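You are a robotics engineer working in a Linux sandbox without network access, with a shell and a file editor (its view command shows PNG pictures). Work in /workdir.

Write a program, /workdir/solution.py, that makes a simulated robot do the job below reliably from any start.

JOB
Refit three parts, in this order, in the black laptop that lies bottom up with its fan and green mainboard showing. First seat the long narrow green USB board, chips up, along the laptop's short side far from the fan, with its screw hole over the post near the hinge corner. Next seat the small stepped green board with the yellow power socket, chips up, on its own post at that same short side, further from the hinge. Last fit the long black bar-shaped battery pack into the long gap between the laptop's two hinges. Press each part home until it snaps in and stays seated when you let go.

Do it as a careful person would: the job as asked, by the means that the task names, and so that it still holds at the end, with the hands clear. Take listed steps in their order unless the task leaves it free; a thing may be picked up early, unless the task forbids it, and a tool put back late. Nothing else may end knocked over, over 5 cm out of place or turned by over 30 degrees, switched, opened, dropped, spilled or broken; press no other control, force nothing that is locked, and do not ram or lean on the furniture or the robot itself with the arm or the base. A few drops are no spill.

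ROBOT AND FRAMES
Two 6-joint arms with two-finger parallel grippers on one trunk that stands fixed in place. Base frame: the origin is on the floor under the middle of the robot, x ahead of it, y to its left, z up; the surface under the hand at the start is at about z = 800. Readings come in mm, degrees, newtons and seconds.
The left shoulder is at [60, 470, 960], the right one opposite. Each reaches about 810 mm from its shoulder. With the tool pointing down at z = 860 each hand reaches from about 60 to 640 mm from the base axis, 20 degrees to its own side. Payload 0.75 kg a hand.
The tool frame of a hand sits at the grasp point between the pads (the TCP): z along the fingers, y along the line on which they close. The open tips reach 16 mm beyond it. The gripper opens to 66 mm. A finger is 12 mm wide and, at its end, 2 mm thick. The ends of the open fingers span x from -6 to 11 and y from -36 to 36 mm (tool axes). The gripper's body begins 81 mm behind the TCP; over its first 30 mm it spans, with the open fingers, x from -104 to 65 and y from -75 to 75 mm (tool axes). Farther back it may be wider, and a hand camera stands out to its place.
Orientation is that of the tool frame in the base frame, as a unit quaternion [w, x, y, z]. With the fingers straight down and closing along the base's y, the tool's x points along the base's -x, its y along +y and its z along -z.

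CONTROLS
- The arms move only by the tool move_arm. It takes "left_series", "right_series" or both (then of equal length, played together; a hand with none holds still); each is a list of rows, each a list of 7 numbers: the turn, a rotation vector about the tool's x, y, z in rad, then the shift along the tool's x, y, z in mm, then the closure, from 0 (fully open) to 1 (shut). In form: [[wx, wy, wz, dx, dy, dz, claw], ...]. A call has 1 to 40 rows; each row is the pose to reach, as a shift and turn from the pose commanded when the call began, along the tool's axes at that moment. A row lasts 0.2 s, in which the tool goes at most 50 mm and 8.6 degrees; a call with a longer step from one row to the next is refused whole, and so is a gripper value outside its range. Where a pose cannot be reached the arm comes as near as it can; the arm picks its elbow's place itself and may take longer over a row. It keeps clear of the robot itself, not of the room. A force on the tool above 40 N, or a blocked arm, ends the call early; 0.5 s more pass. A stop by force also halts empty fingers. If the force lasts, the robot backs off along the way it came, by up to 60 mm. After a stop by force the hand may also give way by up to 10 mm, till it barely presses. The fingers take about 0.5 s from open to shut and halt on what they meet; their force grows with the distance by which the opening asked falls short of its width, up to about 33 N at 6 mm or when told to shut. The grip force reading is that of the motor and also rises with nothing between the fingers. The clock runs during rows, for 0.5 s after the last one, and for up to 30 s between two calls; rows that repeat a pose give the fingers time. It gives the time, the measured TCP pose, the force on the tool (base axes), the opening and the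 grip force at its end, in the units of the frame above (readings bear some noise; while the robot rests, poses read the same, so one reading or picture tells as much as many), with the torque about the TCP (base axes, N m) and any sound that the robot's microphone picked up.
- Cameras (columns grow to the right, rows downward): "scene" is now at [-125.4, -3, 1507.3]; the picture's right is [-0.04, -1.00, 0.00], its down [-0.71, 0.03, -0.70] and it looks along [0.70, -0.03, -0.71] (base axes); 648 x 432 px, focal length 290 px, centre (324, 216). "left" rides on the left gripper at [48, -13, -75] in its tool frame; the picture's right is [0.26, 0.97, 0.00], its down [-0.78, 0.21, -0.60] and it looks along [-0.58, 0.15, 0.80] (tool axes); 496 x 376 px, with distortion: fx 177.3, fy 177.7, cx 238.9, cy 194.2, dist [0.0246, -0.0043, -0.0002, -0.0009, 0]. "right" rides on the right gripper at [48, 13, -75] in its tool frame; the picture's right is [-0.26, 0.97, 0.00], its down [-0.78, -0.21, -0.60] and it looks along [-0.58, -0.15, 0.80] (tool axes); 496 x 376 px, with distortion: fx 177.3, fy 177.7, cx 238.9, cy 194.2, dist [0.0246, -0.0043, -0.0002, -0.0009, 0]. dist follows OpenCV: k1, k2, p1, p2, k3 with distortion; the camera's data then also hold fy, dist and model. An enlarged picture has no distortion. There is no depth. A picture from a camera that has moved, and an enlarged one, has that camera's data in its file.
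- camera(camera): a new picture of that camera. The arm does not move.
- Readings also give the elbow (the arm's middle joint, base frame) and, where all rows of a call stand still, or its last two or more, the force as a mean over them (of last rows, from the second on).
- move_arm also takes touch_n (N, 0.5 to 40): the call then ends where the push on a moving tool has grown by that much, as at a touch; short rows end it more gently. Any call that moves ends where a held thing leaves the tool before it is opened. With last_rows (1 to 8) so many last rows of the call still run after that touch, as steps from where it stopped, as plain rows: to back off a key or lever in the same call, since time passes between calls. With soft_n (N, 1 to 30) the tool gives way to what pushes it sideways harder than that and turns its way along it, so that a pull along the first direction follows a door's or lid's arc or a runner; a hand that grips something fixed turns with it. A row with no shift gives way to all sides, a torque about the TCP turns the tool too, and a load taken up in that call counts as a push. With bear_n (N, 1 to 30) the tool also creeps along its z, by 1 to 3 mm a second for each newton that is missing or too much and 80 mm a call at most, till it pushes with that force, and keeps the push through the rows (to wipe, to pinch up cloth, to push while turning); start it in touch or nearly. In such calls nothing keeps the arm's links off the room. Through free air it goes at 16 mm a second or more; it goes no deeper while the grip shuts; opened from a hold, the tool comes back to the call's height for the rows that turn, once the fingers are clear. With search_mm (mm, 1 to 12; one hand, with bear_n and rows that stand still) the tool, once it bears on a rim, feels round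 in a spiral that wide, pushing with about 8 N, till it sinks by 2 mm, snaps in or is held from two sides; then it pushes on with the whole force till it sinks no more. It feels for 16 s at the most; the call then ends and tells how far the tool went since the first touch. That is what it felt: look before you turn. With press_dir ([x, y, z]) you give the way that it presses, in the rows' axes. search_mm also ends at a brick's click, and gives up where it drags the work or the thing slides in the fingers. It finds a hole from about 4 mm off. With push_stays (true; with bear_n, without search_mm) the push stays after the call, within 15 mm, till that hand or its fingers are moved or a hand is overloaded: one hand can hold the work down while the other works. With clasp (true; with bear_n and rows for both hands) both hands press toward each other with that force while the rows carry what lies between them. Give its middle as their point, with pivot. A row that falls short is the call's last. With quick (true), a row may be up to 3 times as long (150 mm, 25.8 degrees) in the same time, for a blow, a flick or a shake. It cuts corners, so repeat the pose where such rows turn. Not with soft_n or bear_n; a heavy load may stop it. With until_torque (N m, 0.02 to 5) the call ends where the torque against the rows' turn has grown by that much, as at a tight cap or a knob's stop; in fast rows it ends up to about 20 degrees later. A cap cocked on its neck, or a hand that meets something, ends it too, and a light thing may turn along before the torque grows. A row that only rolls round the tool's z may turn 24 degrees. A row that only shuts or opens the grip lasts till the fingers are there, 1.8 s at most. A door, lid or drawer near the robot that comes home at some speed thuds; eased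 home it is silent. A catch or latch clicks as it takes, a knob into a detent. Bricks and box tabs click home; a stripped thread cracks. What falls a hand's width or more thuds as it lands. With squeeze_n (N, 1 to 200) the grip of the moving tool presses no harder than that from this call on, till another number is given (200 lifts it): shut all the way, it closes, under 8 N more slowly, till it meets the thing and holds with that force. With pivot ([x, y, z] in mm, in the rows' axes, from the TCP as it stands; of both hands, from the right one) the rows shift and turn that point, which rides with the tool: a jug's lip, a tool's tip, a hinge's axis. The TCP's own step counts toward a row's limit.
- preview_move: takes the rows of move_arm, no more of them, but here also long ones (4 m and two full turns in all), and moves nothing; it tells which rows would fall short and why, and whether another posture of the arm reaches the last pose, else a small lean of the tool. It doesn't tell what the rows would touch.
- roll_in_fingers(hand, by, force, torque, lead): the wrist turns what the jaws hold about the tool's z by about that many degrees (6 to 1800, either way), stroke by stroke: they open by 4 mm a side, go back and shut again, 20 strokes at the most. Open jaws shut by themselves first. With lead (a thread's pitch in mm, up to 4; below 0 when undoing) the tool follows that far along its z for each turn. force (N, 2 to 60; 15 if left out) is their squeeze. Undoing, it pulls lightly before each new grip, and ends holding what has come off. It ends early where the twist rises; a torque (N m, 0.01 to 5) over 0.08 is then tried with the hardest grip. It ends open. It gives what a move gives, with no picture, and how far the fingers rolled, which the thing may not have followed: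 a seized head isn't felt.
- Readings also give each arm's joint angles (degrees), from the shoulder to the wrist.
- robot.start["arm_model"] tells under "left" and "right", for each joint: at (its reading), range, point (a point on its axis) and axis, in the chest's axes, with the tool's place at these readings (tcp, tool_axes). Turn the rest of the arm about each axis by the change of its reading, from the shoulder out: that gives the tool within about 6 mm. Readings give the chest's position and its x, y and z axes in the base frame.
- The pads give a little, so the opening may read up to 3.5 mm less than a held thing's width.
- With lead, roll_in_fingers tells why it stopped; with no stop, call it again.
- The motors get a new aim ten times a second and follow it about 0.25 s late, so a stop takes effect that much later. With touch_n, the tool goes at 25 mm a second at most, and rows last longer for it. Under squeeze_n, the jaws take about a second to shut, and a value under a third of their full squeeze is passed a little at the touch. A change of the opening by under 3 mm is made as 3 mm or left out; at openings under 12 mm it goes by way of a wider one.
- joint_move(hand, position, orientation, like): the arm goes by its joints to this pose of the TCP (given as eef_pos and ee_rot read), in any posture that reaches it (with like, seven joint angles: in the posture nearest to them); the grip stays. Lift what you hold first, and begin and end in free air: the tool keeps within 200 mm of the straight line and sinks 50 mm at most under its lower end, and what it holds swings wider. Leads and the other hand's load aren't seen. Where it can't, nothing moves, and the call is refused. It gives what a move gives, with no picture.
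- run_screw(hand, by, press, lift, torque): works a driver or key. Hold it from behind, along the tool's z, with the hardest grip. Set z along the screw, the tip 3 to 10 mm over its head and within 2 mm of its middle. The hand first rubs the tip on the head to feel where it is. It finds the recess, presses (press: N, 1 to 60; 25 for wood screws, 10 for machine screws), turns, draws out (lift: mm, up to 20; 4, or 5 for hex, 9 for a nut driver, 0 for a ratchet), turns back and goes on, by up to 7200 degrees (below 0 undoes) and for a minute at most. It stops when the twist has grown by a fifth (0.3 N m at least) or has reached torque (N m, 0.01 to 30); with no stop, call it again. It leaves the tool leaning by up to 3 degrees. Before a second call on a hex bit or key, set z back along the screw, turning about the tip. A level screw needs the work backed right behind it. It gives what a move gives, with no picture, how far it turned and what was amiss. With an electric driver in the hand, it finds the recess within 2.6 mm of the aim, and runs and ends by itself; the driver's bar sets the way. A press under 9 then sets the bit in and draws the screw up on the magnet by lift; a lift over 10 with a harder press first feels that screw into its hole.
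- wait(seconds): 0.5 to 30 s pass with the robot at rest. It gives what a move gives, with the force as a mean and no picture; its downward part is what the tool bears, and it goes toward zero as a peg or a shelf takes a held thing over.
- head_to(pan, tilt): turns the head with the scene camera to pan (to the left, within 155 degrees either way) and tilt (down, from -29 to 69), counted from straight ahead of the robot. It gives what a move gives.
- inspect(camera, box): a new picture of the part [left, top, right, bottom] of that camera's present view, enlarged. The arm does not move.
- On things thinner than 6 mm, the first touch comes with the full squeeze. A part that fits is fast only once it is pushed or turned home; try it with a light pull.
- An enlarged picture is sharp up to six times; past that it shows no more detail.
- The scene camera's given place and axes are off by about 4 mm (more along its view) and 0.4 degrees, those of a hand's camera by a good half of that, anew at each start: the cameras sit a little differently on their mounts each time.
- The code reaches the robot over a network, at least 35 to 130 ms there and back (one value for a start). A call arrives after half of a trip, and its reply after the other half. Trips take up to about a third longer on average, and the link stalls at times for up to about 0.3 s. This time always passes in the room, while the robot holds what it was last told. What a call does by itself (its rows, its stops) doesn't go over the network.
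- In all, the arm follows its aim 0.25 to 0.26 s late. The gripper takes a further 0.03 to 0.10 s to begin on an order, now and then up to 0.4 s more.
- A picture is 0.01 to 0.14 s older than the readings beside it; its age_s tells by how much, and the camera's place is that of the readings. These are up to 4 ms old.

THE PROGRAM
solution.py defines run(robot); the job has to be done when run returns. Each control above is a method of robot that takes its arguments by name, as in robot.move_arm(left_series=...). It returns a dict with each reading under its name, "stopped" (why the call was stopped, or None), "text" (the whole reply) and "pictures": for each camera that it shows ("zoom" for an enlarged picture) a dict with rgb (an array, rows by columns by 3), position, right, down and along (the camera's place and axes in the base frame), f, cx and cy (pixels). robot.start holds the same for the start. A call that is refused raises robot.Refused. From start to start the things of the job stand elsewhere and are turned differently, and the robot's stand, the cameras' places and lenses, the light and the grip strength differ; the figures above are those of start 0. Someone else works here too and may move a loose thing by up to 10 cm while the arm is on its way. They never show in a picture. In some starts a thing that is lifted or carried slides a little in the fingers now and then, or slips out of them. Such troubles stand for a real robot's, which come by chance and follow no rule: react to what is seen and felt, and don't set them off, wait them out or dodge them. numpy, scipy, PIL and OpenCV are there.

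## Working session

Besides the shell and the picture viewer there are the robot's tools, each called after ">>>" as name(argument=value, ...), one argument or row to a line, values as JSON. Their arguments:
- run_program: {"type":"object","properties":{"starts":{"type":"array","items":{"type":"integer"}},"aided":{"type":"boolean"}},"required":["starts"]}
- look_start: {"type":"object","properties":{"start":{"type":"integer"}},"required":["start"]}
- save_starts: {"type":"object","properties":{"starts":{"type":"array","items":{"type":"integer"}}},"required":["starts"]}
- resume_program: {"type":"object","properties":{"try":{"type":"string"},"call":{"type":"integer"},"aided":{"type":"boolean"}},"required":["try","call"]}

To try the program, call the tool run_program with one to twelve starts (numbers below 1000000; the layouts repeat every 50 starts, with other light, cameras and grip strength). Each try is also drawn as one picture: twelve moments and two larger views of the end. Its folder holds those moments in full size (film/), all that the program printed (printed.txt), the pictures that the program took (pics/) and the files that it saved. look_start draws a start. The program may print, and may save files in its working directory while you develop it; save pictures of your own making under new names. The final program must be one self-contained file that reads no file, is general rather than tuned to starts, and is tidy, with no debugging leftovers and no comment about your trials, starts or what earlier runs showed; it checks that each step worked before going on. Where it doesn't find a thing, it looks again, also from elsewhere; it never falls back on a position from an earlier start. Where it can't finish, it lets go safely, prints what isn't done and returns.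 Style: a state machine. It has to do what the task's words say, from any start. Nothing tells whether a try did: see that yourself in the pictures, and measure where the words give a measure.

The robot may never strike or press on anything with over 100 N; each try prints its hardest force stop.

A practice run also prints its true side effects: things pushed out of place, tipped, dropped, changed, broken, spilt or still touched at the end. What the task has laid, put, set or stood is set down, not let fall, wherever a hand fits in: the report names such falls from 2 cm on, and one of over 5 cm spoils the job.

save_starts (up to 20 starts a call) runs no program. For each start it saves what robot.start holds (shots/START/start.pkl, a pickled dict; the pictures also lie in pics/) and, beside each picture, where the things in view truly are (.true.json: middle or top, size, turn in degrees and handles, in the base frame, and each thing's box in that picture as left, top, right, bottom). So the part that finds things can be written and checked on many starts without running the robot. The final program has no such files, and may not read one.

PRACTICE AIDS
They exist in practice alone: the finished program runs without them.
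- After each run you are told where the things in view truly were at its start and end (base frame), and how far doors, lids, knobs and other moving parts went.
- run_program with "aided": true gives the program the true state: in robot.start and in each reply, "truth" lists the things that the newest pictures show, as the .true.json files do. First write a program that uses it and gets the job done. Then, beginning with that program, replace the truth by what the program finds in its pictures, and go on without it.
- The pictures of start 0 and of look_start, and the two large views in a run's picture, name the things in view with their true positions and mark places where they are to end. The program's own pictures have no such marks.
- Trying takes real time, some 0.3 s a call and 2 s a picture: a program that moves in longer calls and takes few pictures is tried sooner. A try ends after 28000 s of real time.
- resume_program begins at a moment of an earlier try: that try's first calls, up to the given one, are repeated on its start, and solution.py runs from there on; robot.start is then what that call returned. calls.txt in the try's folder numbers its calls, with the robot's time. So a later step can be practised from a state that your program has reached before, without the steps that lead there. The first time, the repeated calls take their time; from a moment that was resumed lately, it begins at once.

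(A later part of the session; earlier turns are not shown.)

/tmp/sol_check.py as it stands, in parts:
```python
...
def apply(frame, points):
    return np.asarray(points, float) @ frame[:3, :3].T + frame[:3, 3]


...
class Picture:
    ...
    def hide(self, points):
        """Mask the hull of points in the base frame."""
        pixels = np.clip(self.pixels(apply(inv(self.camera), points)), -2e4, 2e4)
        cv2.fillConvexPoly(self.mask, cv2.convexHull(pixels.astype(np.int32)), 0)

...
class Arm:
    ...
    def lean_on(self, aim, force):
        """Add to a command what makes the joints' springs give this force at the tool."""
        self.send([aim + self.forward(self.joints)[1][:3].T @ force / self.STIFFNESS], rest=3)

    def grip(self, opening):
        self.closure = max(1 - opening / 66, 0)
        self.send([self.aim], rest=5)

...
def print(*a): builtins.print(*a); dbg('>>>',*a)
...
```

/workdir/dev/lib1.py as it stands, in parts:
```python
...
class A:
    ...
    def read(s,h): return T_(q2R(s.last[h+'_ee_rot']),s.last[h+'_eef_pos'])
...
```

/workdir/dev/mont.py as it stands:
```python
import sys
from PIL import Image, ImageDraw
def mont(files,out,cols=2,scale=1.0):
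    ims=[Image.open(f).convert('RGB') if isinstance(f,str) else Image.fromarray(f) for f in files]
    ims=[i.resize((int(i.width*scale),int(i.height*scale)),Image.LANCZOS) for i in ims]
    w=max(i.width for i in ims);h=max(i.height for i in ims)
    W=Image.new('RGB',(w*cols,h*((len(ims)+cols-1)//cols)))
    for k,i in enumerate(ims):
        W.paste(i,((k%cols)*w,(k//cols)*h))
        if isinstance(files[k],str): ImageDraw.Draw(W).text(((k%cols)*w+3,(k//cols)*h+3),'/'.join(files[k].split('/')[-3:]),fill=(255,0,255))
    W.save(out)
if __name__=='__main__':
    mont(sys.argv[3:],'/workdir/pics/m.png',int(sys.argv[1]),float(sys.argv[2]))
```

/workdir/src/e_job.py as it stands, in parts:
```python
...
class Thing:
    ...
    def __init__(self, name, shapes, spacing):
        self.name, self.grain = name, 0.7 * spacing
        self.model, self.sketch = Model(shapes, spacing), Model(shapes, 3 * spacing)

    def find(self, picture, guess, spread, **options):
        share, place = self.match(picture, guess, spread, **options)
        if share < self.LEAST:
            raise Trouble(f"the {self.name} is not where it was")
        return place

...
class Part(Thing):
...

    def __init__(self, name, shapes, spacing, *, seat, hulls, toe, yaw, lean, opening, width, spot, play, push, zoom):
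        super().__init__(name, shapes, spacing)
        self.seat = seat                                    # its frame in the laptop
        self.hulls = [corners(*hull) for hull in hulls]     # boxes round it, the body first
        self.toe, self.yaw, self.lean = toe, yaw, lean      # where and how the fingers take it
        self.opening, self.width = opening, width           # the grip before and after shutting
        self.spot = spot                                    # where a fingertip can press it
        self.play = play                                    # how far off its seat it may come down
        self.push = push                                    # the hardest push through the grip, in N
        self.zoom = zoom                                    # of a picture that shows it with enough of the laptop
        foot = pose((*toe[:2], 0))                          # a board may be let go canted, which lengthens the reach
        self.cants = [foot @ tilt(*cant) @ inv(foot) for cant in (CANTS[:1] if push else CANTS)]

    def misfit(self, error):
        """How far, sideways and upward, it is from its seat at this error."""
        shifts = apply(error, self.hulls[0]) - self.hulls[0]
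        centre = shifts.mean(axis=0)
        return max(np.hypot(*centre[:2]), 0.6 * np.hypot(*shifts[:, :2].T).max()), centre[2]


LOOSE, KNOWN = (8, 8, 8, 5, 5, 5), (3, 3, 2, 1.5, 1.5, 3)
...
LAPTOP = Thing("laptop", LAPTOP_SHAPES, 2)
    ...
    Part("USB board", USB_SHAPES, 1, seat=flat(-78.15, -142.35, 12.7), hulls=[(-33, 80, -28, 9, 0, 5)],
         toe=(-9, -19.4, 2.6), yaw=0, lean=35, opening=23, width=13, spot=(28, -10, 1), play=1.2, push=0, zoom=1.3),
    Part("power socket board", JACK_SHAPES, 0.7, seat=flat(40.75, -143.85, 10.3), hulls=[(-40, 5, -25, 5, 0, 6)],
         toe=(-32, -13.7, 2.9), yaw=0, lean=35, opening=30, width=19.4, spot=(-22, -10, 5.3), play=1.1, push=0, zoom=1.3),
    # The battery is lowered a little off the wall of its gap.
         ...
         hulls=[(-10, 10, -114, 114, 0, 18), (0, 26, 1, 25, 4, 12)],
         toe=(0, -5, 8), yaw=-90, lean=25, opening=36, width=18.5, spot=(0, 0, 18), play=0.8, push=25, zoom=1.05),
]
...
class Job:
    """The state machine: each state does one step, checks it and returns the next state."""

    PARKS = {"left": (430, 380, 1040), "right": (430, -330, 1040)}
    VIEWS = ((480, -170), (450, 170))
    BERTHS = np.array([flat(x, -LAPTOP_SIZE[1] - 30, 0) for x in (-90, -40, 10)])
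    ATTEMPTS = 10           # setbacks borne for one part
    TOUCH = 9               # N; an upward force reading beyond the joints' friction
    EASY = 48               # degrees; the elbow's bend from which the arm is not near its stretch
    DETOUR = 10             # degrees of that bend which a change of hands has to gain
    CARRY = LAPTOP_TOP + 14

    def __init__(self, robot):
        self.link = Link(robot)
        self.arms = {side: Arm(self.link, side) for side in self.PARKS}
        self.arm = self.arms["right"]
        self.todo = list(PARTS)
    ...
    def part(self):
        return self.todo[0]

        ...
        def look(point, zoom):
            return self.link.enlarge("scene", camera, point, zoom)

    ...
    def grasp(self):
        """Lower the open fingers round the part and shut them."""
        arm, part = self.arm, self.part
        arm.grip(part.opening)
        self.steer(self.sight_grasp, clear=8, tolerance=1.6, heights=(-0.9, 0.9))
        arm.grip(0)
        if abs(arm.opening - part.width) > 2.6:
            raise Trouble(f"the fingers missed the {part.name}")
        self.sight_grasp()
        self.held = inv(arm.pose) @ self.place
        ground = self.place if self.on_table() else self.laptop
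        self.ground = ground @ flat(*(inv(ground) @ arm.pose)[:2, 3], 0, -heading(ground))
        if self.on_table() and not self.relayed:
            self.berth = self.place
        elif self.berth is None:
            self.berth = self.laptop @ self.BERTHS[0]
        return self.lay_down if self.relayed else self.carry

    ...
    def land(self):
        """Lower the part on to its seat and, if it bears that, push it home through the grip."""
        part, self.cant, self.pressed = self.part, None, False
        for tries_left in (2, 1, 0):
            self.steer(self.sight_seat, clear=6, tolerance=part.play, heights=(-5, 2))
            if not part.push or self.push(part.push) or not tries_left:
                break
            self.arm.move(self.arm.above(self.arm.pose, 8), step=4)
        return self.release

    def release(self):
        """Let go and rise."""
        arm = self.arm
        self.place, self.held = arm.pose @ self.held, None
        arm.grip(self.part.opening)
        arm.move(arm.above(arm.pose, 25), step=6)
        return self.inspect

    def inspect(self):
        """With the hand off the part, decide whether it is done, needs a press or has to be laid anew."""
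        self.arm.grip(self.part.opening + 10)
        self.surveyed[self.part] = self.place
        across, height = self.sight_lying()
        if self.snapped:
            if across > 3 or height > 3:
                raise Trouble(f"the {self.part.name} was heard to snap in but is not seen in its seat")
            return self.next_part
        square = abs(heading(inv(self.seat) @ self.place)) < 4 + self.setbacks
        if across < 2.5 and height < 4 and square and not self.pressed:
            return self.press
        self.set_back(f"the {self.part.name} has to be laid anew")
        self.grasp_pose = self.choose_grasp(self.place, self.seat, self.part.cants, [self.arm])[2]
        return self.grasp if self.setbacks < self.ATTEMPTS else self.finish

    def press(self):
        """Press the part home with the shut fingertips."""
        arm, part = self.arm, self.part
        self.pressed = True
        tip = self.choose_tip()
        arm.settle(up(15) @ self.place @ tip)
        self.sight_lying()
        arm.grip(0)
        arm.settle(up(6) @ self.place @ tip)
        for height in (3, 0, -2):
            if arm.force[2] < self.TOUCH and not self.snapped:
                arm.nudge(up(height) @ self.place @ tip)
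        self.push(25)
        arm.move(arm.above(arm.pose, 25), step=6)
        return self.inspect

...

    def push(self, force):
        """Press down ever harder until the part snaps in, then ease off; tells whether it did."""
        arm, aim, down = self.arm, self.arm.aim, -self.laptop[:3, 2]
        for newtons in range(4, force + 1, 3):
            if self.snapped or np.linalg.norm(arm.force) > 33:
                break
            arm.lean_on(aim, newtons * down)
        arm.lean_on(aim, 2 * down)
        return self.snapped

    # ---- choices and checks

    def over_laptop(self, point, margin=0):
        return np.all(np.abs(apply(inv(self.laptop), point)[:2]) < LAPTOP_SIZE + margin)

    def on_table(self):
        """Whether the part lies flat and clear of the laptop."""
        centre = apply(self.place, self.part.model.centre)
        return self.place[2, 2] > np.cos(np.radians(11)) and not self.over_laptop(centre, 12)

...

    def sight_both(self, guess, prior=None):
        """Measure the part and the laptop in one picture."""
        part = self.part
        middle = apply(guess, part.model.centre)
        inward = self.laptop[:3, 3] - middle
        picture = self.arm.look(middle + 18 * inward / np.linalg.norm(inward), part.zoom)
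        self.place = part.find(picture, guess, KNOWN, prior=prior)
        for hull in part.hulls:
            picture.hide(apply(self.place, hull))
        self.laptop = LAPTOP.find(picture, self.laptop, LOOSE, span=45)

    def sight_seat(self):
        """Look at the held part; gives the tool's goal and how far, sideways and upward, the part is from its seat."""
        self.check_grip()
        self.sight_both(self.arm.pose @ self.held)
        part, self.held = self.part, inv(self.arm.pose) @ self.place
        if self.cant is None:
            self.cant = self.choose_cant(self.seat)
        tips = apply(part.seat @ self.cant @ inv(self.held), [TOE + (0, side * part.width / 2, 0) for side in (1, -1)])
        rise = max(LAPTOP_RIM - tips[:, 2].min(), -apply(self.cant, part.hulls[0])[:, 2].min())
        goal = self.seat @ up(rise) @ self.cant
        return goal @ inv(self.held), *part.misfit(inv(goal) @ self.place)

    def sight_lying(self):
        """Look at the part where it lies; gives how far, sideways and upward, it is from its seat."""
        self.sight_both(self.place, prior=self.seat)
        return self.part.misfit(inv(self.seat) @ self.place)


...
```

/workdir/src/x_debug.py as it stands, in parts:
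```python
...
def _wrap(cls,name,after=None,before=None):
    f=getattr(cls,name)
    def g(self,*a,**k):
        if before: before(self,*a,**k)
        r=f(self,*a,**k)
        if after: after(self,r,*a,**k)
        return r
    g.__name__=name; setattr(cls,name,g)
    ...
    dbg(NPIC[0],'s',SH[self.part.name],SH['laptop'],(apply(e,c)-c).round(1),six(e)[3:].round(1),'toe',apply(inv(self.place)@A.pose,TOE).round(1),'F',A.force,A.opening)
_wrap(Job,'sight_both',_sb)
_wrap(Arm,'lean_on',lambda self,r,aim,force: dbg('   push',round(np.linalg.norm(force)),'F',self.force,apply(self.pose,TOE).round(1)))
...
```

>>> resume_program(
  try="030_start59",
  call=192,
)

```text
start 59: the program ran to its end; ended at 228 s after 4 calls; force stops 0; side effects: none; picture: runs/032_start59/film.png
truly, at the start (base frame, mm): opened laptop middle [569.0, 102.0, 814.0], turned -100.0 degrees; usb board middle [510.0, -149.0, 803.0], turned -90.0 degrees; laptop battery pack middle [383.0, 150.0, 809.0], turned -90.0 degrees; power jack board middle [628.0, -142.0, 803.0], turned -90.0 degrees; cooling fan middle [556.0, 217.0, 814.0], turned to -0.0 degrees (shut 0.0, open 360.0); laptop lid middle [577.0, 100.0, 803.0], turned to -0.0 degrees (shut 0.0, open 135.0); wireless card middle [712.0, -298.0, 801.0], turned -78.0 degrees; clock battery middle [648.0, 255.0, 819.0], turned -100.0 degrees
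truly, at the end (base frame, mm): opened laptop middle [568.0, 102.0, 814.0], turned -100.0 degrees; laptop battery pack middle [467.0, 120.0, 814.0], turned -100.0 degrees; laptop lid middle [577.0, 101.0, 803.0], turned to -0.0 degrees (shut 0.0, open 135.0); black aerial plug middle [568.0, 55.0, 811.0], turned -76.0 degrees; grey aerial plug middle [575.0, 51.0, 811.0], turned -69.0 degrees; black aerial lead middle [551.0, 5.0, 811.0]; grey aerial lead middle [556.0, 2.0, 811.0]; usb board middle [488.0, -37.0, 815.0], turned -100.0 degrees; power jack board middle [565.0, -53.0, 814.0], turned -98.0 degrees; wireless card middle [712.0, -298.0, 801.0], turned -78.0 degrees
truly, parts that move: cooling fan turns from 0 (shut) to 360 (open) degrees: -0 at the start, -0 to -0 on the way, -0 at the end; laptop lid turns from 0 (shut) to 135 (open) degrees: -0 at the start, -0 to -0 on the way, -0 at the end
start 224.1 [465.8, 123.5, 835.0] [-2.61, 0.71, -4.66] [-0.38, -0.42, 0.43] 18.5 None
36 226.1 [464.4, 123.4, 835.2] [-4.2, 1.9, -2.51] [-0.04, -0.31, 0.16] 35.7 pop
36 228.1 [464.4, 123.1, 835.5] [-2.97, 1.93, -1.74] [0.01, -0.29, 0.14] 35.7 None
```

```bash
cd /workdir; ls runs/031_start59/pics runs/032_start59/pics; python3 dev/mont.py 3 1 $(ls runs/031_start59/pics/*zoom*.png | sed -n '1p;3p;4p;5p;6p;8p') $(ls runs/032_start59/pics/*zoom*.png)
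```

```text
runs/031_start59/pics:
225_zoom.json
225_zoom.png
227_zoom.json
227_zoom.png
229_zoom.json
229_zoom.png
231_zoom.json
231_zoom.png
233_zoom.json
233_zoom.png
235_zoom.json
235_zoom.png
237_zoom.json
237_zoom.png
239_zoom.json
239_zoom.png

runs/032_start59/pics:
225_zoom.json
225_zoom.png
227_zoom.json
227_zoom.png
```

View /workdir/pics/m.png

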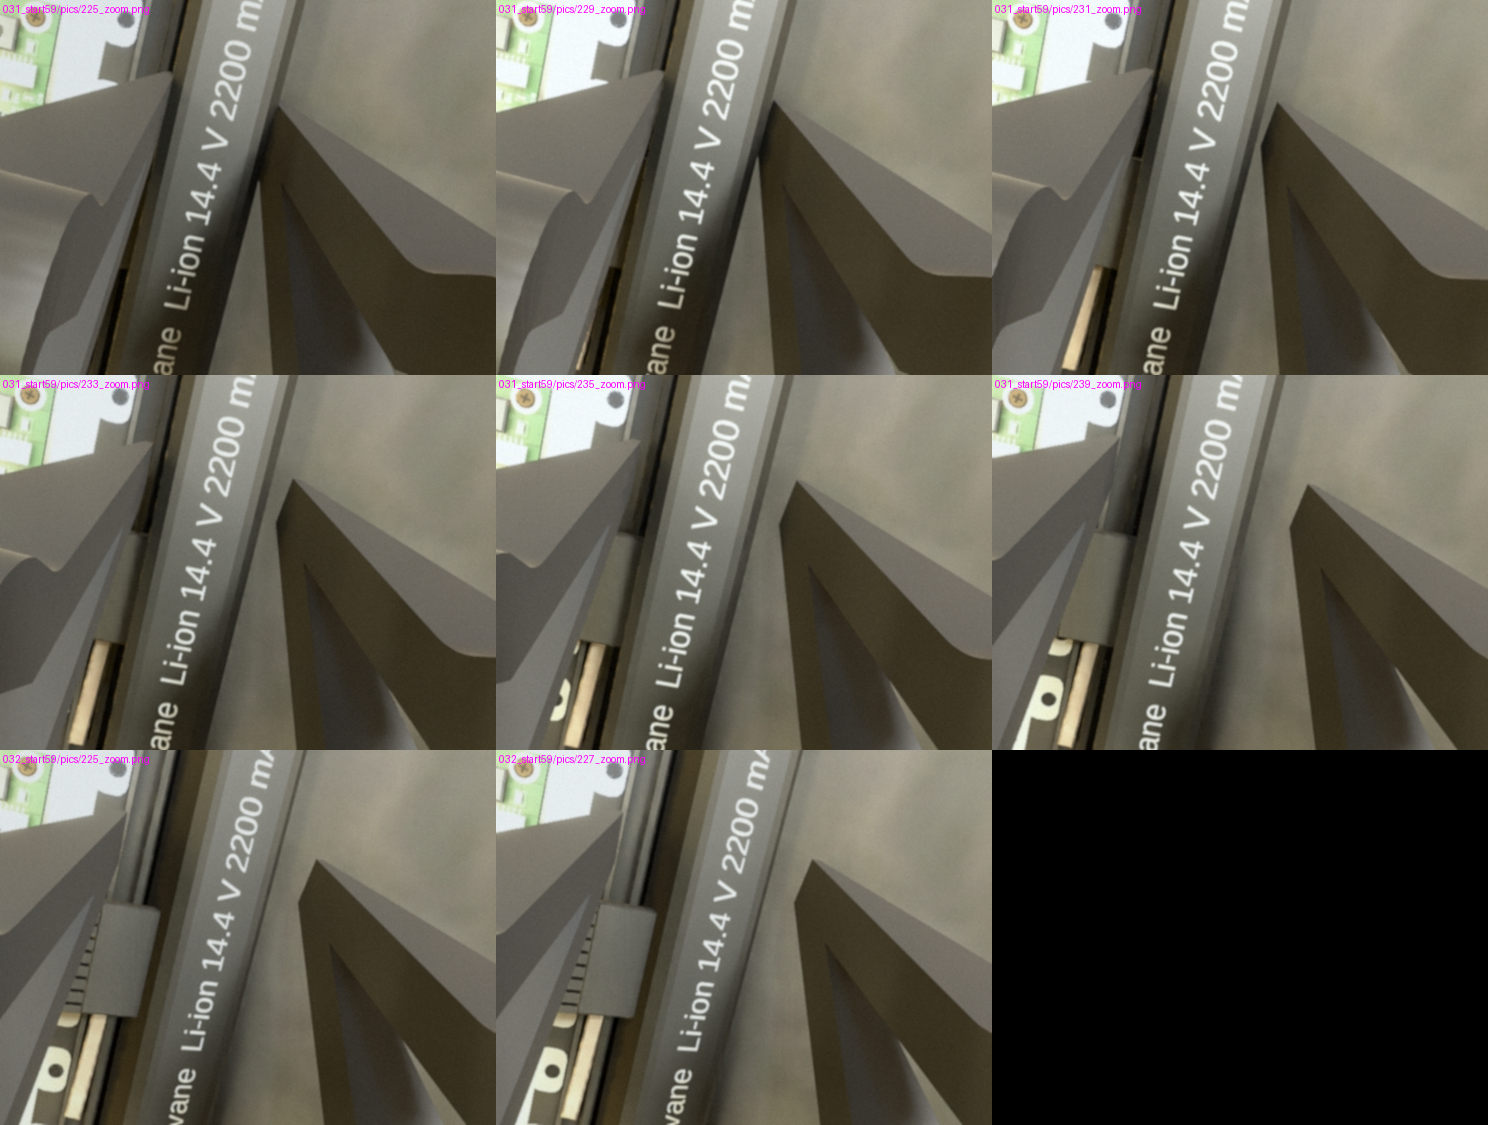

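```bash
cd /workdir; cat > solution.py <<'E'
import numpy as np
def run(robot):
    def show(tag,r): print(tag,r['t'],r['left_eef_pos'],r.get('left_mean force',r['left_wrist_force']),r['left_moment'],r['left_grip_width'],r.get('heard'))
    show('start',robot.start)
    for o in (24,30,36):
        r=robot.move_arm(left_series=[[0,0,0,0,0,0,1-o/66]]*6); show(o,r)
E
```

```text
(no output)
```

>>> resume_program(
  try="030_start59",
  call=192,
)

```text
start 59: the program ran to its end; ended at 230 s after 3 calls; force stops 0; side effects: none; picture: runs/033_start59/film.png
truly, at the start (base frame, mm): opened laptop middle [569.0, 102.0, 814.0], turned -100.0 degrees; usb board middle [510.0, -149.0, 803.0], turned -90.0 degrees; laptop battery pack middle [383.0, 150.0, 809.0], turned -90.0 degrees; power jack board middle [628.0, -142.0, 803.0], turned -90.0 degrees; cooling fan middle [556.0, 217.0, 814.0], turned to -0.0 degrees (shut 0.0, open 360.0); laptop lid middle [577.0, 100.0, 803.0], turned to -0.0 degrees (shut 0.0, open 135.0); wireless card middle [712.0, -298.0, 801.0], turned -78.0 degrees; clock battery middle [648.0, 255.0, 819.0], turned -100.0 degrees
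truly, at the end (base frame, mm): opened laptop middle [568.0, 102.0, 814.0], turned -100.0 degrees; laptop battery pack middle [467.0, 120.0, 814.0], turned -100.0 degrees; black aerial plug middle [568.0, 55.0, 811.0], turned -76.0 degrees; grey aerial plug middle [575.0, 51.0, 811.0], turned -69.0 degrees; black aerial lead middle [551.0, 5.0, 811.0]; grey aerial lead middle [556.0, 2.0, 811.0]; usb board middle [488.0, -37.0, 815.0], turned -100.0 degrees; power jack board middle [565.0, -53.0, 814.0], turned -98.0 degrees; wireless card middle [712.0, -298.0, 801.0], turned -78.0 degrees
truly, parts that move: cooling fan turns from 0 (shut) to 360 (open) degrees: -0 at the start, -0 to -0 on the way, -0 at the end; laptop lid turns from 0 (shut) to 135 (open) degrees: -0 at the start, -0 to -0 on the way, -0 at the end
start 224.1 [465.8, 123.5, 835.0] [-2.61, 0.71, -4.66] [-0.38, -0.42, 0.43] 18.5 None
24 225.9 [464.2, 123.3, 835.2] [-4.31, 1.87, -2.54] [-0.04, -0.33, 0.17] 23.8 pop
30 227.9 [464.1, 123.1, 835.4] [-0.3, 0.45, -1.64] [-0.08, -0.18, 0.15] 29.7 None
36 230.0 [464.0, 122.6, 835.4] [6.0, -2.73, -0.37] [0.11, 0.37, -0.19] 35.7 None
```

```bash
cd /workdir; cat > /tmp/tpl.py <<'E'
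import numpy as np
from scipy.spatial.transform import Rotation
def run(robot):
    def show(tag,r): print(tag,r['t'],r['left_eef_pos'],r.get('left_mean force',r['left_wrist_force']),r['left_moment'],r['left_grip_width'],r.get('heard'))
    show('start',robot.start)
    R=Rotation.from_quat(np.roll(robot.start['left_ee_rot'],-1)).as_matrix()
    d=(R.T@np.array(SHIFT,float)).tolist()
    r=robot.move_arm(left_series=[[0,0,0,*d,1.0]]*6); show('shift',r)
    for o in OPENS:
        r=robot.move_arm(left_series=[[0,0,0,0,0,0,1-o/66]]*6); show(o,r)
E
(cat /tmp/tpl.py; echo "SHIFT=(0,0,-8); OPENS=(36,)") > solution.py
```

```text
(no output)
```

>>> resume_program(
  try="030_start59",
  call=192,
)

```text
start 59: the program ran to its end; ended at 228 s after 2 calls; force stops 0; side effects: none; picture: runs/034_start59/film.png
truly, at the start (base frame, mm): opened laptop middle [569.0, 102.0, 814.0], turned -100.0 degrees; usb board middle [510.0, -149.0, 803.0], turned -90.0 degrees; laptop battery pack middle [383.0, 150.0, 809.0], turned -90.0 degrees; power jack board middle [628.0, -142.0, 803.0], turned -90.0 degrees; cooling fan middle [556.0, 217.0, 814.0], turned to -0.0 degrees (shut 0.0, open 360.0); laptop lid middle [577.0, 100.0, 803.0], turned to -0.0 degrees (shut 0.0, open 135.0); wireless card middle [712.0, -298.0, 801.0], turned -78.0 degrees; clock battery middle [648.0, 255.0, 819.0], turned -100.0 degrees
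truly, at the end (base frame, mm): opened laptop middle [568.0, 102.0, 814.0], turned -100.0 degrees; laptop battery pack middle [469.0, 120.0, 816.0], turned -100.0 degrees; black aerial plug middle [568.0, 55.0, 811.0], turned -76.0 degrees; grey aerial plug middle [575.0, 51.0, 811.0], turned -69.0 degrees; black aerial lead middle [551.0, 5.0, 811.0]; grey aerial lead middle [556.0, 2.0, 811.0]; usb board middle [488.0, -37.0, 815.0], turned -100.0 degrees; power jack board middle [565.0, -53.0, 814.0], turned -98.0 degrees; wireless card middle [712.0, -298.0, 801.0], turned -78.0 degrees
truly, parts that move: cooling fan turns from 0 (shut) to 360 (open) degrees: -0 at the start, -0 to -0 on the way, -0 at the end; laptop lid turns from 0 (shut) to 135 (open) degrees: -0 at the start, -0 to -0 on the way, -0 at the end
start 224.1 [465.8, 123.5, 835.0] [-2.61, 0.71, -4.66] [-0.38, -0.42, 0.43] 18.5 None
shift 225.9 [465.9, 123.5, 834.9] [3.68, -0.38, 4.3] [0.37, 0.55, -0.23] 18.5 None
36 227.9 [464.8, 121.9, 834.6] [-0.67, 1.45, 3.17] [-0.06, 0.21, -0.01] 35.7 None
```

```bash
cd /workdir; for f in runs/02[0-9]_start*/log.txt runs/030*/log.txt; do awk -v f=$f '/^==/{st=$2; part=$4} /heard: snap/{s=1} /push/{ if(s){a=$0; s=0; e=1; next} if(e){print substr(f,6,11), st, part, a, "|", $0; e=0}}' $f | sed 's/  */ /g; s/\[ /[/g' | sed -E 's/\] \[[^]]*\]/]/g' ; done | sort -k3,3 -s | cut -c1-110 | awk '$3=="battery" || NR%3==0'
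```

```text
021_start3/ press USB push 4 F [-2.84 -4.79 11.53] | push 2 F [-3.87 -3.95 10.63]
023_start12 press USB push 7 F [6.23 6.68 12.12] | push 2 F [-4.45 -4.59 7.24]
023_start5/ press USB push 4 F [-1.89 1.07 12.69] | push 2 F [-5.59 -8.34 10.6 ]
027_start1/ press USB push 7 F [-4.76 -6.86 12.8 ] | push 2 F [-5.11 -5.93 10.7 ]
028_start2/ press USB push 7 F [-9.3 -14.81 13.26] | push 2 F [-3.99 -4.52 9.81]
030_start59 press USB push 7 F [2.45 2.65 11.93] | push 2 F [4.81 7.58 8.71]
030_start66 press USB push 4 F [-5.93 -7.37 10.97] | push 2 F [-5.17 -6.59 8.1 ]
021_start0/ land battery push 13 F [4.41 -5. 15.87] | push 2 F [-4.45 2.99 4.17]
021_start14 land battery push 16 F [4.77 -5.7 20.33] | push 2 F [-12.8 11.57 3.99]
021_start16 land battery push 16 F [2.68 0.2 20.47] | push 2 F [-1.46 2.7 5.63]
021_start3/ land battery push 13 F [0.34 1.21 17.54] | push 2 F [-2.09 1.26 7.44]
022_start15 carry battery push 13 F [1.39 0.01 14.05] | push 2 F [-2.05 2.65 5.56]
023_start18 land battery push 19 F [-0.89 -0.08 17.87] | push 2 F [-10.06 7.37 2.43]
023_start4/ land battery push 19 F [7.69 -4.66 13.63] | push 2 F [6.34 -3.42 1.93]
023_start5/ land battery push 25 F [10.12 -13.3 15.57] | push 2 F [2.51 -4.4 -4.12]
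029_start13 land battery push 16 F [2.77 -0.27 18.01] | push 2 F [-5.54 5.92 6.24]
029_start8/ land battery push 22 F [12.9 -10.53 16.51] | push 2 F [0.17 -0.35 0.43]
030_start53 land battery push 16 F [6.8 -2.42 19.43] | push 2 F [-6.39 2.53 3.3 ]
030_start59 land battery push 22 F [14.66 -8.93 13.87] | push 2 F [-2.59 0.97 -4.54]
030_start61 land battery push 13 F [13.03 -12.1 15.82] | push 2 F [-14.7 14.22 3.61]
030_start62 land battery push 13 F [0.09 1.29 16.36] | push 2 F [-9.91 6.81 3.55]
030_start66 land battery push 16 F [6.81 -3.88 17.94] | push 2 F [-7.61 3.51 1.83]
030_start68 land battery push 16 F [-1.66 0.64 17.66] | push 2 F [-5.34 2.32 4.85]
021_start0/ land power push 7 F [-8.87 -12.07 10.28] | push 2 F [-4.48 -5.52 6.71]
021_start16 land power push 16 F [-6.14 -10.75 14.05] | push 2 F [-7.72 -7.87 3.01]
023_start18 press power push 7 F [-4.03 2.62 13. ] | push 2 F [-10.81 10.8 8.86]
025_start16 press power push 7 F [1.58 3.42 12.43] | push 2 F [-7.91 -9.48 8.16]
027_start1/ press power push 7 F [-1.63 -3.28 11.69] | push 2 F [-4.63 -5.73 7.31]
029_start10 press power push 10 F [2.53 2.52 15.19] | push 2 F [5.48 6.13 7.76]
030_start53 press power push 7 F [12.03 -14.63 7.6 ] | push 2 F [7.67 -9.95 3.42]
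030_start62 press power push 10 F [-7.2 -6.54 13.95] | push 2 F [-3.7 -1.97 6.61]
```

```bash
cd /workdir; (cat /tmp/tpl.py; echo "SHIFT=(0,0,0); OPENS=(17.5,36)") > solution.py
```

```text
(no output)
```

>>> resume_program(
  try="030_start59",
  call=192,
)

```text
start 59: the program ran to its end; ended at 230 s after 3 calls; force stops 0; side effects: none; picture: runs/035_start59/film.png
truly, at the start (base frame, mm): opened laptop middle [569.0, 102.0, 814.0], turned -100.0 degrees; usb board middle [510.0, -149.0, 803.0], turned -90.0 degrees; laptop battery pack middle [383.0, 150.0, 809.0], turned -90.0 degrees; power jack board middle [628.0, -142.0, 803.0], turned -90.0 degrees; cooling fan middle [556.0, 217.0, 814.0], turned to -0.0 degrees (shut 0.0, open 360.0); laptop lid middle [577.0, 100.0, 803.0], turned to -0.0 degrees (shut 0.0, open 135.0); wireless card middle [712.0, -298.0, 801.0], turned -78.0 degrees; clock battery middle [648.0, 255.0, 819.0], turned -100.0 degrees
truly, at the end (base frame, mm): opened laptop middle [568.0, 103.0, 814.0], turned -100.0 degrees; laptop battery pack middle [469.0, 121.0, 816.0], turned -100.0 degrees; black aerial plug middle [568.0, 55.0, 811.0], turned -75.0 degrees; grey aerial plug middle [575.0, 51.0, 811.0], turned -69.0 degrees; black aerial lead middle [550.0, 5.0, 811.0]; grey aerial lead middle [555.0, 2.0, 811.0]; usb board middle [487.0, -36.0, 815.0], turned -100.0 degrees; power jack board middle [564.0, -53.0, 814.0], turned -98.0 degrees; wireless card middle [712.0, -298.0, 801.0], turned -78.0 degrees
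truly, parts that move: cooling fan turns from 0 (shut) to 360 (open) degrees: -0 at the start, -0 to -0 on the way, -0 at the end; laptop lid turns from 0 (shut) to 135 (open) degrees: -0 at the start, -0 to -0 on the way, -0 at the end
start 224.1 [465.8, 123.5, 835.0] [-2.61, 0.71, -4.66] [-0.38, -0.42, 0.43] 18.5 None
shift 225.9 [465.5, 123.8, 835.0] [-5.2, 2.74, -5.32] [-0.46, -0.43, 0.34] 18.5 None
17.5 227.7 [465.4, 123.9, 835.1] [-4.17, 2.08, -4.82] [-0.13, -0.34, 0.33] 19.2 None
36 229.8 [464.1, 123.9, 835.3] [-3.8, 2.27, -2.26] [-0.02, -0.3, 0.16] 36.0 None
```

```bash
cd /workdir; cp -r src old/src4; python3 - <<'E'
import re
p='src/e_job.py'; s=open(p).read()
def rep(a,b,n=1):
    global s
    assert s.count(a)==n,(a,s.count(a)); s=s.replace(a,b)
rep('''    def __init__(self, name, shapes, spacing, *, seat, hulls, toe, yaw, lean, opening, width, spot, play, push, zoom):''',
    '''    def __init__(self, name, shapes, spacing, *, seat, hulls, toe, yaw, lean, opening, width, spot, play, firm, zoom):''')
rep('''        self.push = push                                    # the hardest push through the grip, in N
''','''        self.firm = firm                                    # whether it is pushed home through the grip
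''')
rep("CANTS[:1] if push else","CANTS[:1] if firm else")
rep("play=1.2, push=0, zoom=1.3),","play=1.2),")
rep("play=1.1, push=0, zoom=1.3),","play=1.1),")
rep("play=0.8, push=25, zoom=1.05),","play=0.8, firm=True, zoom=1.05),")
rep("spot, play, firm, zoom):","spot, play,\n                 firm=False, zoom=1.3):")
rep('''        ground = self.place if self.on_table() else self.laptop
''','''        if self.snapped:
            return self.release
        ground = self.place if self.on_table() else self.laptop
''')
rep("if not part.push or self.push(part.push) or not tries_left:","if not part.firm or self.push() or not tries_left:")
rep('''        """Let go and rise."""
        arm = self.arm
        self.place, self.held = arm.pose @ self.held, None
''','''        """Let go and rise. The grip on a seated part is slackened first, since a jolt can spring it out."""
        arm = self.arm
        self.place, self.held = arm.pose @ self.held, None
        if self.snapped:
            arm.grip(arm.opening - 1)
''')
rep("        self.push(25)\n","        self.push()\n")
a=s.index("    def push(self, force):"); b=s.index("    # ---- choices and checks")
s=s[:a]+'''    def push(self):
        """Press down ever harder until the part snaps in, then ease off to a light touch; tells whether it did."""
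        arm, aim, down, newtons = self.arm, self.arm.aim, -self.laptop[:3, 2], 1
        while not self.snapped and newtons < 34 and arm.force[2] < self.FIRM and np.linalg.norm(arm.force) < 33:
            newtons += 3
            arm.lean_on(aim, newtons * down)
        arm.lean_on(aim, max(newtons - arm.force[2] + 4, 2) * down)
        return self.snapped

'''+s[b:]
rep('''    EASY = 48 ''','''    FIRM = 26               # N; that reading at the hardest push
    EASY = 48 ''')
a=s.index("    def sight_both("); b=s.index("    def sight_seat(")
s=s[:a]+'''    def wide_view(self):
        """A picture of the part with enough of the laptop."""
        middle = apply(self.place, self.part.model.centre)
        inward = self.laptop[:3, 3] - middle
        return self.arm.look(middle + 18 * inward / np.linalg.norm(inward), self.part.zoom)

    def sight_laptop(self, picture):
        for hull in self.part.hulls:
            picture.hide(apply(self.place, hull))
        self.laptop = LAPTOP.find(picture, self.laptop, LOOSE, span=45)

'''+s[b:]
rep('''        self.sight_both(self.arm.pose @ self.held)
        part, self.held = self.part, inv(self.arm.pose) @ self.place
''','''        part, self.place = self.part, self.arm.pose @ self.held
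        picture = self.wide_view()
        self.place = part.find(picture, self.place, KNOWN)
        self.held = inv(self.arm.pose) @ self.place
        self.sight_laptop(picture)
''')
rep('''        self.sight_both(self.place, prior=self.seat)
        return self.part.misfit(inv(self.seat) @ self.place)
''','''        self.sight_laptop(self.wide_view())
        picture = self.arm.look(apply(self.place, self.part.model.centre), 1.8)
        self.place = self.part.find(picture, self.place, KNOWN, prior=self.seat)
        return self.part.misfit(inv(self.seat) @ self.place)
''')
open(p,'w').write(s)
p='src/x_debug.py'; s=open(p).read()
rep("_wrap(Job,'sight_both',_sb)","_wrap(Job,'sight_seat',_sb); _wrap(Job,'sight_lying',_sb)")
open(p,'w').write(s)
E
./mk src/x_debug.py; awk 'length>120{print FILENAME": "FNR}' src/[a-e]_*.py
```

```text
src/b_shapes.py: 18
```

>>> run_program(
  starts=[59,50,51,52,54,55,56,57],
)

```text
start 59: the program ran to its end; ended at 259 s after 219 calls; force stops 0; side effects: none; picture: runs/036_start59/film.png
truly, at the start (base frame, mm): opened laptop middle [569.0, 102.0, 814.0], turned -100.0 degrees; usb board middle [510.0, -149.0, 803.0], turned -90.0 degrees; laptop battery pack middle [383.0, 150.0, 809.0], turned -90.0 degrees; power jack board middle [628.0, -142.0, 803.0], turned -90.0 degrees; cooling fan middle [556.0, 217.0, 814.0], turned to -0.0 degrees (shut 0.0, open 360.0); laptop lid middle [577.0, 100.0, 803.0], turned to -0.0 degrees (shut 0.0, open 135.0); wireless card middle [712.0, -298.0, 801.0], turned -78.0 degrees; clock battery middle [648.0, 255.0, 819.0], turned -100.0 degrees
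truly, at the end (base frame, mm): opened laptop middle [566.0, 103.0, 814.0], turned -100.0 degrees; cooling fan middle [554.0, 219.0, 814.0], turned to 0.1 degrees (shut 0.0, open 360.0); clock battery middle [647.0, 255.0, 819.0], turned -100.0 degrees; laptop battery pack middle [468.0, 121.0, 816.0], turned -100.0 degrees; usb board middle [485.0, -36.0, 815.0], turned -100.0 degrees; power jack board middle [562.0, -52.0, 814.0], turned -99.0 degrees; wireless card middle [712.0, -298.0, 801.0], turned -78.0 degrees; laptop lid middle [575.0, 102.0, 803.0], turned to -0.0 degrees (shut 0.0, open 135.0); nylon spudger middle [657.0, 669.0, 802.0], turned -89.0 degrees
truly, parts that move: cooling fan turns from 0 (shut) to 360 (open) degrees: -0 at the start, -0 to 0.1 on the way, 0.1 at the end; laptop lid turns from 0 (shut) to 135 (open) degrees: -0 at the start, -0 to -0 on the way, -0 at the end; right top drawer slides from 0 (shut) to 340 (open) mm: 0 at the start, 0 to 0 on the way, 0 at the end
All three parts are seated.

start 50: the program ran to its end; ended at 261 s after 218 calls; force stops 0; side effects: none; picture: runs/036_start50/film.png
truly, at the start (base frame, mm): opened laptop middle [495.0, 77.0, 814.0], turned -91.0 degrees; laptop battery pack middle [333.0, 100.0, 809.0], turned -90.0 degrees; cooling fan middle [464.0, 189.0, 814.0], turned to -0.0 degrees (shut 0.0, open 360.0); laptop lid middle [504.0, 77.0, 803.0], turned to -0.0 degrees (shut 0.0, open 135.0); black aerial lead middle [493.0, -22.0, 811.0]; grey aerial lead middle [498.0, -25.0, 811.0]; clock battery middle [550.0, 240.0, 819.0], turned -91.0 degrees; usb board middle [460.0, -199.0, 803.0], turned -90.0 degrees; power jack board middle [578.0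, -192.0, 803.0], turned -90.0 degrees
truly, at the end (base frame, mm): opened laptop middle [495.0, 77.0, 814.0], turned -91.0 degrees; clock battery middle [550.0, 240.0, 819.0], turned -91.0 degrees; cooling fan middle [464.0, 189.0, 814.0], turned to 0.0 degrees (shut 0.0, open 360.0); wireless card middle [662.0, -348.0, 801.0], turned -78.0 degrees; usb board middle [437.0, -73.0, 815.0], turned -91.0 degrees; power jack board middle [515.0, -77.0, 814.0], turned -93.0 degrees; nylon spudger middle [607.0, 619.0, 802.0], turned -89.0 degrees; laptop battery pack middle [395.0, 79.0, 816.0], turned -91.0 degrees; grey aerial lead middle [498.0, -25.0, 811.0]; black aerial lead middle [493.0, -22.0, 811.0]; laptop lid middle [504.0, 77.0, 803.0], turned to -0.0 degrees (shut 0.0, open 135.0); dust brush middle [635.0, 625.0, 808.0], turned -86.0 degrees; red tester screwdriver middle [800.0, -438.0, 811.0], turned -123.0 degrees
truly, parts that move: cooling fan turns from 0 (shut) to 360 (open) degrees: -0 at the start, -0 to -0 on the way, 0 at the end; laptop lid turns from 0 (shut) to 135 (open) degrees: -0 at the start, -0 to -0 on the way, -0 at the end; right top drawer slides from 0 (shut) to 340 (open) mm: 0 at the start, 0 to 0 on the way, 0 at the end
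carry: the right arm was stopped: stopped in row 7 (right hand): the held thing left the tool; the commanded pose is now the measured one
All three parts are seated.

start 51: the program ran to its end; ended at 206 s after 177 calls; force stops 0; side effects: none; picture: runs/036_start51/film.png
truly, at the start (base frame, mm): opened laptop middle [470.0, 110.0, 814.0], turned -87.0 degrees; cooling fan middle [431.0, 219.0, 814.0], turned to -0.0 degrees (shut 0.0, open 360.0); clock battery middle [513.0, 276.0, 819.0], turned -87.0 degrees; laptop lid middle [479.0, 110.0, 803.0], turned to -0.0 degrees (shut 0.0, open 135.0); laptop battery pack middle [283.0, 200.0, 809.0], turned -90.0 degrees; usb board middle [410.0, -99.0, 803.0], turned -90.0 degrees; black aerial lead middle [475.0, 11.0, 811.0]; grey aerial lead middle [481.0, 9.0, 811.0]; power jack board middle [528.0, -92.0, 803.0], turned -90.0 degrees; wireless card middle [612.0, -248.0, 801.0], turned -78.0 degrees
truly, at the end (base frame, mm): opened laptop middle [470.0, 110.0, 814.0], turned -87.0 degrees; clock battery middle [513.0, 276.0, 819.0], turned -87.0 degrees; cooling fan middle [431.0, 219.0, 814.0], turned to 0.0 degrees (shut 0.0, open 360.0); wireless card middle [612.0, -248.0, 801.0], turned -78.0 degrees; usb board middle [424.0, -44.0, 815.0], turned -87.0 degrees; power jack board middle [502.0, -42.0, 814.0], turned -86.0 degrees; laptop battery pack middle [370.0, 104.0, 816.0], turned -87.0 degrees; red tester screwdriver middle [750.0, -338.0, 811.0], turned -123.0 degrees; grey aerial lead middle [481.0, 9.0, 811.0]; black aerial lead middle [475.0, 11.0, 811.0]; nylon spudger middle [557.0, 719.0, 802.0], turned -89.0 degrees; bottom cover middle [794.0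, 531.0, 843.0], turned -165.0 degrees; old laptop middle [781.0, 579.0, 823.0], turned -85.0 degrees
truly, parts that move: cooling fan turns from 0 (shut) to 360 (open) degrees: -0 at the start, -0 to -0 on the way, 0 at the end; laptop lid turns from 0 (shut) to 135 (open) degrees: -0 at the start, -0 to -0 on the way, -0 at the end; right top drawer slides from 0 (shut) to 340 (open) mm: 0 at the start, 0 to 0 on the way, 0 at the end
All three parts are seated.

start 52: the program ran to its end; ended at 730 s after 524 calls; force stops 0; side effects: jack board tipped; picture: runs/036_start52/film.png
truly, at the start (base frame, mm): opened laptop middle [523.0, 130.0, 814.0], turned -93.0 degrees; usb board middle [460.0, -149.0, 803.0], turned -90.0 degrees; nylon spudger middle [607.0, 669.0, 802.0], turned -89.0 degrees; laptop battery pack middle [333.0, 150.0, 809.0], turned -90.0 degrees; dust brush middle [635.0, 675.0, 808.0], turned -86.0 degrees; left top drawer middle [470.0, 651.0, 635.0], slid to 0.0 (shut 0.0, open 360.0); power jack board middle [578.0, -142.0, 803.0], turned -90.0 degrees; microfibre cloth middle [649.0, 872.0, 803.0], its own corners [[571.0, 948.0, 803.0], [574.0, 800.0, 803.0], [722.0, 800.0, 803.0], [719.0, 947.0, 803.0]], 100% lying open; laptop lid middle [532.0, 129.0, 803.0], turned to -0.0 degrees (shut 0.0, open 135.0)
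truly, at the end (base frame, mm): opened laptop middle [523.0, 130.0, 814.0], turned -93.0 degrees; cooling fan middle [496.0, 243.0, 814.0], turned to 0.0 degrees (shut 0.0, open 360.0); wireless card middle [662.0, -298.0, 801.0], turned -78.0 degrees; laptop battery pack middle [333.0, 150.0, 809.0], turned -90.0 degrees; laptop lid middle [532.0, 129.0, 803.0], turned to -0.0 degrees (shut 0.0, open 135.0); usb board middle [460.0, -18.0, 815.0], turned -92.0 degrees; nylon spudger middle [607.0, 669.0, 802.0], turned -89.0 degrees; dust brush middle [635.0, 675.0, 808.0], turned -86.0 degrees; red tester screwdriver middle [800.0, -388.0, 811.0], turned -123.0 degrees
truly, parts that move: left top drawer slides from 0 (shut) to 360 (open) mm: 0 at the start, 0 to 0 on the way, 0 at the end; laptop lid turns from 0 (shut) to 135 (open) degrees: -0 at the start, -0 to -0 on the way, -0 at the end; cooling fan turns from 0 (shut) to 360 (open) degrees: -0 at the start, -0 to -0 on the way, 0 at the end; right top drawer slides from 0 (shut) to 340 (open) mm: 0 at the start, 0 to 0 on the way, 0 at the end
land: the power socket board has slipped out
seek: the power socket board is not in sight
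seek: the power socket board is not in sight
seek: the power socket board is not in sight
seek: the power socket board is not in sight
seek: the power socket board is not in sight
seek: the power socket board is not in sight
seek: the power socket board is not in sight
seek: the power socket board is not in sight
seek: the power socket board is not in sight
Not done: power socket board, battery pack

start 54: the program ran to its end; ended at 215 s after 182 calls; force stops 0; side effects: none; picture: runs/036_start54/film.png
truly, at the start (base frame, mm): opened laptop middle [599.0, 88.0, 814.0], turned -78.0 degrees; laptop battery pack middle [383.0, 150.0, 809.0], turned -90.0 degrees; usb board middle [510.0, -149.0, 803.0], turned -90.0 degrees; cooling fan middle [543.0, 190.0, 814.0], turned to -0.0 degrees (shut 0.0, open 360.0); power jack board middle [628.0, -142.0, 803.0], turned -90.0 degrees; black aerial lead middle [620.0, -9.0, 811.0]; laptop lid middle [607.0, 90.0, 803.0], turned to -0.0 degrees (shut 0.0, open 135.0); grey aerial lead middle [626.0, -10.0, 811.0]; clock battery middle [615.0, 259.0, 819.0], turned -78.0 degrees
truly, at the end (base frame, mm): opened laptop middle [599.0, 88.0, 814.0], turned -78.0 degrees; clock battery middle [614.0, 259.0, 819.0], turned -78.0 degrees; cooling fan middle [543.0, 190.0, 814.0], turned to -0.0 degrees (shut 0.0, open 360.0); wireless card middle [712.0, -298.0, 801.0], turned -78.0 degrees; usb board middle [577.0, -72.0, 815.0], turned -77.0 degrees; laptop battery pack middle [501.0, 66.0, 816.0], turned -78.0 degrees; power jack board middle [655.0, -57.0, 814.0], turned -78.0 degrees; laptop lid middle [607.0, 90.0, 803.0], turned to -0.0 degrees (shut 0.0, open 135.0); grey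 aerial lead middle [626.0, -10.0, 811.0]; nylon spudger middle [657.0, 669.0, 802.0], turned -89.0 degrees
truly, parts that move: cooling fan turns from 0 (shut) to 360 (open) degrees: -0 at the start, -0 to -0 on the way, -0 at the end; laptop lid turns from 0 (shut) to 135 (open) degrees: -0 at the start, -0 to -0 on the way, -0 at the end; right top drawer slides from 0 (shut) to 340 (open) mm: 0 at the start, 0 to 0 on the way, 0 at the end
All three parts are seated.

start 55: the program ran to its end; ended at 204 s after 177 calls; force stops 0; side effects: none; picture: runs/036_start55/film.png
truly, at the start (base frame, mm): opened laptop middle [461.0, 73.0, 814.0], turned -101.0 degrees; usb board middle [410.0, -149.0, 803.0], turned -90.0 degrees; power jack board middle [528.0, -142.0, 803.0], turned -90.0 degrees; laptop battery pack middle [283.0, 150.0, 809.0], turned -90.0 degrees; grey aerial lead middle [447.0, -28.0, 811.0]; black aerial lead middle [442.0, -24.0, 811.0]; cooling fan middle [449.0, 189.0, 814.0], turned to -0.0 degrees (shut 0.0, open 360.0); laptop lid middle [469.0, 71.0, 803.0], turned to -0.0 degrees (shut 0.0, open 135.0); wireless card middle [612.0, -298.0, 801.0], turned -78.0 degrees; clock battery middle [543.0, 224.0, 819.0], turned -101.0 degrees
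truly, at the end (base frame, mm): opened laptop middle [461.0, 73.0, 814.0], turned -101.0 degrees; clock battery middle [543.0, 224.0, 819.0], turned -101.0 degrees; wireless card middle [612.0, -298.0, 801.0], turned -78.0 degrees; cooling fan middle [449.0, 189.0, 814.0], turned to 0.0 degrees (shut 0.0, open 360.0); power jack board middle [455.0, -82.0, 814.0], turned -101.0 degrees; usb board middle [379.0, -65.0, 815.0], turned -101.0 degrees; laptop battery pack middle [362.0, 92.0, 816.0], turned -100.0 degrees; red tester screwdriver middle [750.0, -388.0, 811.0], turned -123.0 degrees; nylon spudger middle [557.0, 669.0, 802.0], turned -89.0 degrees; laptop lid middle [469.0, 71.0, 803.0], turned to -0.0 degrees (shut 0.0, open 135.0); dust brush middle [585.0, 675.0, 808.0], turned -86.0 degrees; bottom cover middle [794.0, 481.0, 843.0], turned -165.0 degrees; old laptop middle [781.0, 529.0, 823.0], turned -85.0 degrees; old laptop lid middle [780.0, 529.0, 804.0], turned to -0.0 degrees (shut 0.0, open 130.0)
truly, parts that move: cooling fan turns from 0 (shut) to 360 (open) degrees: -0 at the start, -0 to -0 on the way, 0 at the end; laptop lid turns from 0 (shut) to 135 (open) degrees: -0 at the start, -0 to -0 on the way, -0 at the end; old laptop lid turns from 0 (shut) to 130 (open) degrees: -0 at the start, -0 to -0 on the way, -0 at the end; right top drawer slides from 0 (shut) to 340 (open) mm: 0 at the start, 0 to 0 on the way, 0 at the end
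All three parts are seated.

start 56: the program ran to its end; ended at 235 s after 208 calls; force stops 0; side effects: none; picture: runs/036_start56/film.png
truly, at the start (base frame, mm): opened laptop middle [518.0, 128.0, 814.0], turned -78.0 degrees; usb board middle [460.0, -99.0, 803.0], turned -90.0 degrees; laptop battery pack middle [333.0, 200.0, 809.0], turned -90.0 degrees; cooling fan middle [463.0, 230.0, 814.0], turned to -0.0 degrees (shut 0.0, open 360.0); power jack board middle [578.0, -92.0, 803.0], turned -90.0 degrees; laptop lid middle [526.0, 130.0, 803.0], turned to -0.0 degrees (shut 0.0, open 135.0); clock battery middle [535.0, 299.0, 819.0], turned -78.0 degrees; wireless card middle [662.0, -248.0, 801.0], turned -78.0 degrees
truly, at the end (base frame, mm): opened laptop middle [518.0, 128.0, 814.0], turned -78.0 degrees; clock battery middle [535.0, 299.0, 819.0], turned -78.0 degrees; cooling fan middle [463.0, 230.0, 814.0], turned to -0.0 degrees (shut 0.0, open 360.0); wireless card middle [662.0, -248.0, 801.0], turned -78.0 degrees; laptop battery pack middle [420.0, 107.0, 816.0], turned -78.0 degrees; laptop lid middle [526.0, 130.0, 803.0], turned to -0.0 degrees (shut 0.0, open 135.0); usb board middle [495.0, -31.0, 815.0], turned -78.0 degrees; power jack board middle [572.0, -18.0, 814.0], turned -78.0 degrees; red tester screwdriver middle [800.0, -338.0, 811.0], turned -123.0 degrees
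truly, parts that move: cooling fan turns from 0 (shut) to 360 (open) degrees: -0 at the start, -0 to -0 on the way, -0 at the end; laptop lid turns from 0 (shut) to 135 (open) degrees: -0 at the start, -0 to -0 on the way, -0 at the end; right top drawer slides from 0 (shut) to 340 (open) mm: 0 at the start, 0 to 0 on the way, 0 at the end
approach: the battery pack is not where it was
All three parts are seated.

start 57: the program ran to its end; ended at 271 s after 213 calls; force stops 0; side effects: none; picture: runs/036_start57/film.png
truly, at the start (base frame, mm): opened laptop middle [513.0, 98.0, 814.0], turned -93.0 degrees; laptop battery pack middle [333.0, 150.0, 809.0], turned -90.0 degrees; cooling fan middle [486.0, 211.0, 814.0], turned to -0.0 degrees (shut 0.0, open 360.0); laptop lid middle [521.0, 98.0, 803.0], turned to -0.0 degrees (shut 0.0, open 135.0); usb board middle [460.0, -149.0, 803.0], turned -90.0 degrees; clock battery middle [574.0, 259.0, 819.0], turned -93.0 degrees; power jack board middle [579.0, -142.0, 803.0], turned -90.0 degrees; wireless card middle [662.0, -298.0, 801.0], turned -78.0 degrees
truly, at the end (base frame, mm): opened laptop middle [511.0, 100.0, 814.0], turned -94.0 degrees; cooling fan middle [485.0, 213.0, 814.0], turned to 0.1 degrees (shut 0.0, open 360.0); clock battery middle [573.0, 260.0, 819.0], turned -94.0 degrees; wireless card middle [662.0, -298.0, 801.0], turned -78.0 degrees; usb board middle [446.0, -48.0, 815.0], turned -94.0 degrees; laptop battery pack middle [410.0, 106.0, 816.0], turned -94.0 degrees; power jack board middle [524.0, -55.0, 814.0], turned -97.0 degrees; laptop lid middle [519.0, 99.0, 803.0], turned to -0.0 degrees (shut 0.0, open 135.0); nylon spudger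 middle [607.0, 670.0, 802.0], turned -89.0 degrees; dust brush middle [635.0, 675.0, 808.0], turned -86.0 degrees; red tester screwdriver middle [801.0, -388.0, 811.0], turned -123.0 degrees
truly, parts that move: cooling fan turns from 0 (shut) to 360 (open) degrees: -0 at the start, -0 to 0.1 on the way, 0.1 at the end; laptop lid turns from 0 (shut) to 135 (open) degrees: -0 at the start, -0 to -0 on the way, -0 at the end; right top drawer slides from 0 (shut) to 340 (open) mm: 0 at the start, 0 to 0 on the way, 0 at the end
approach: the battery pack is not where it was
approach: the battery pack is not where it was
All three parts are seated.
```

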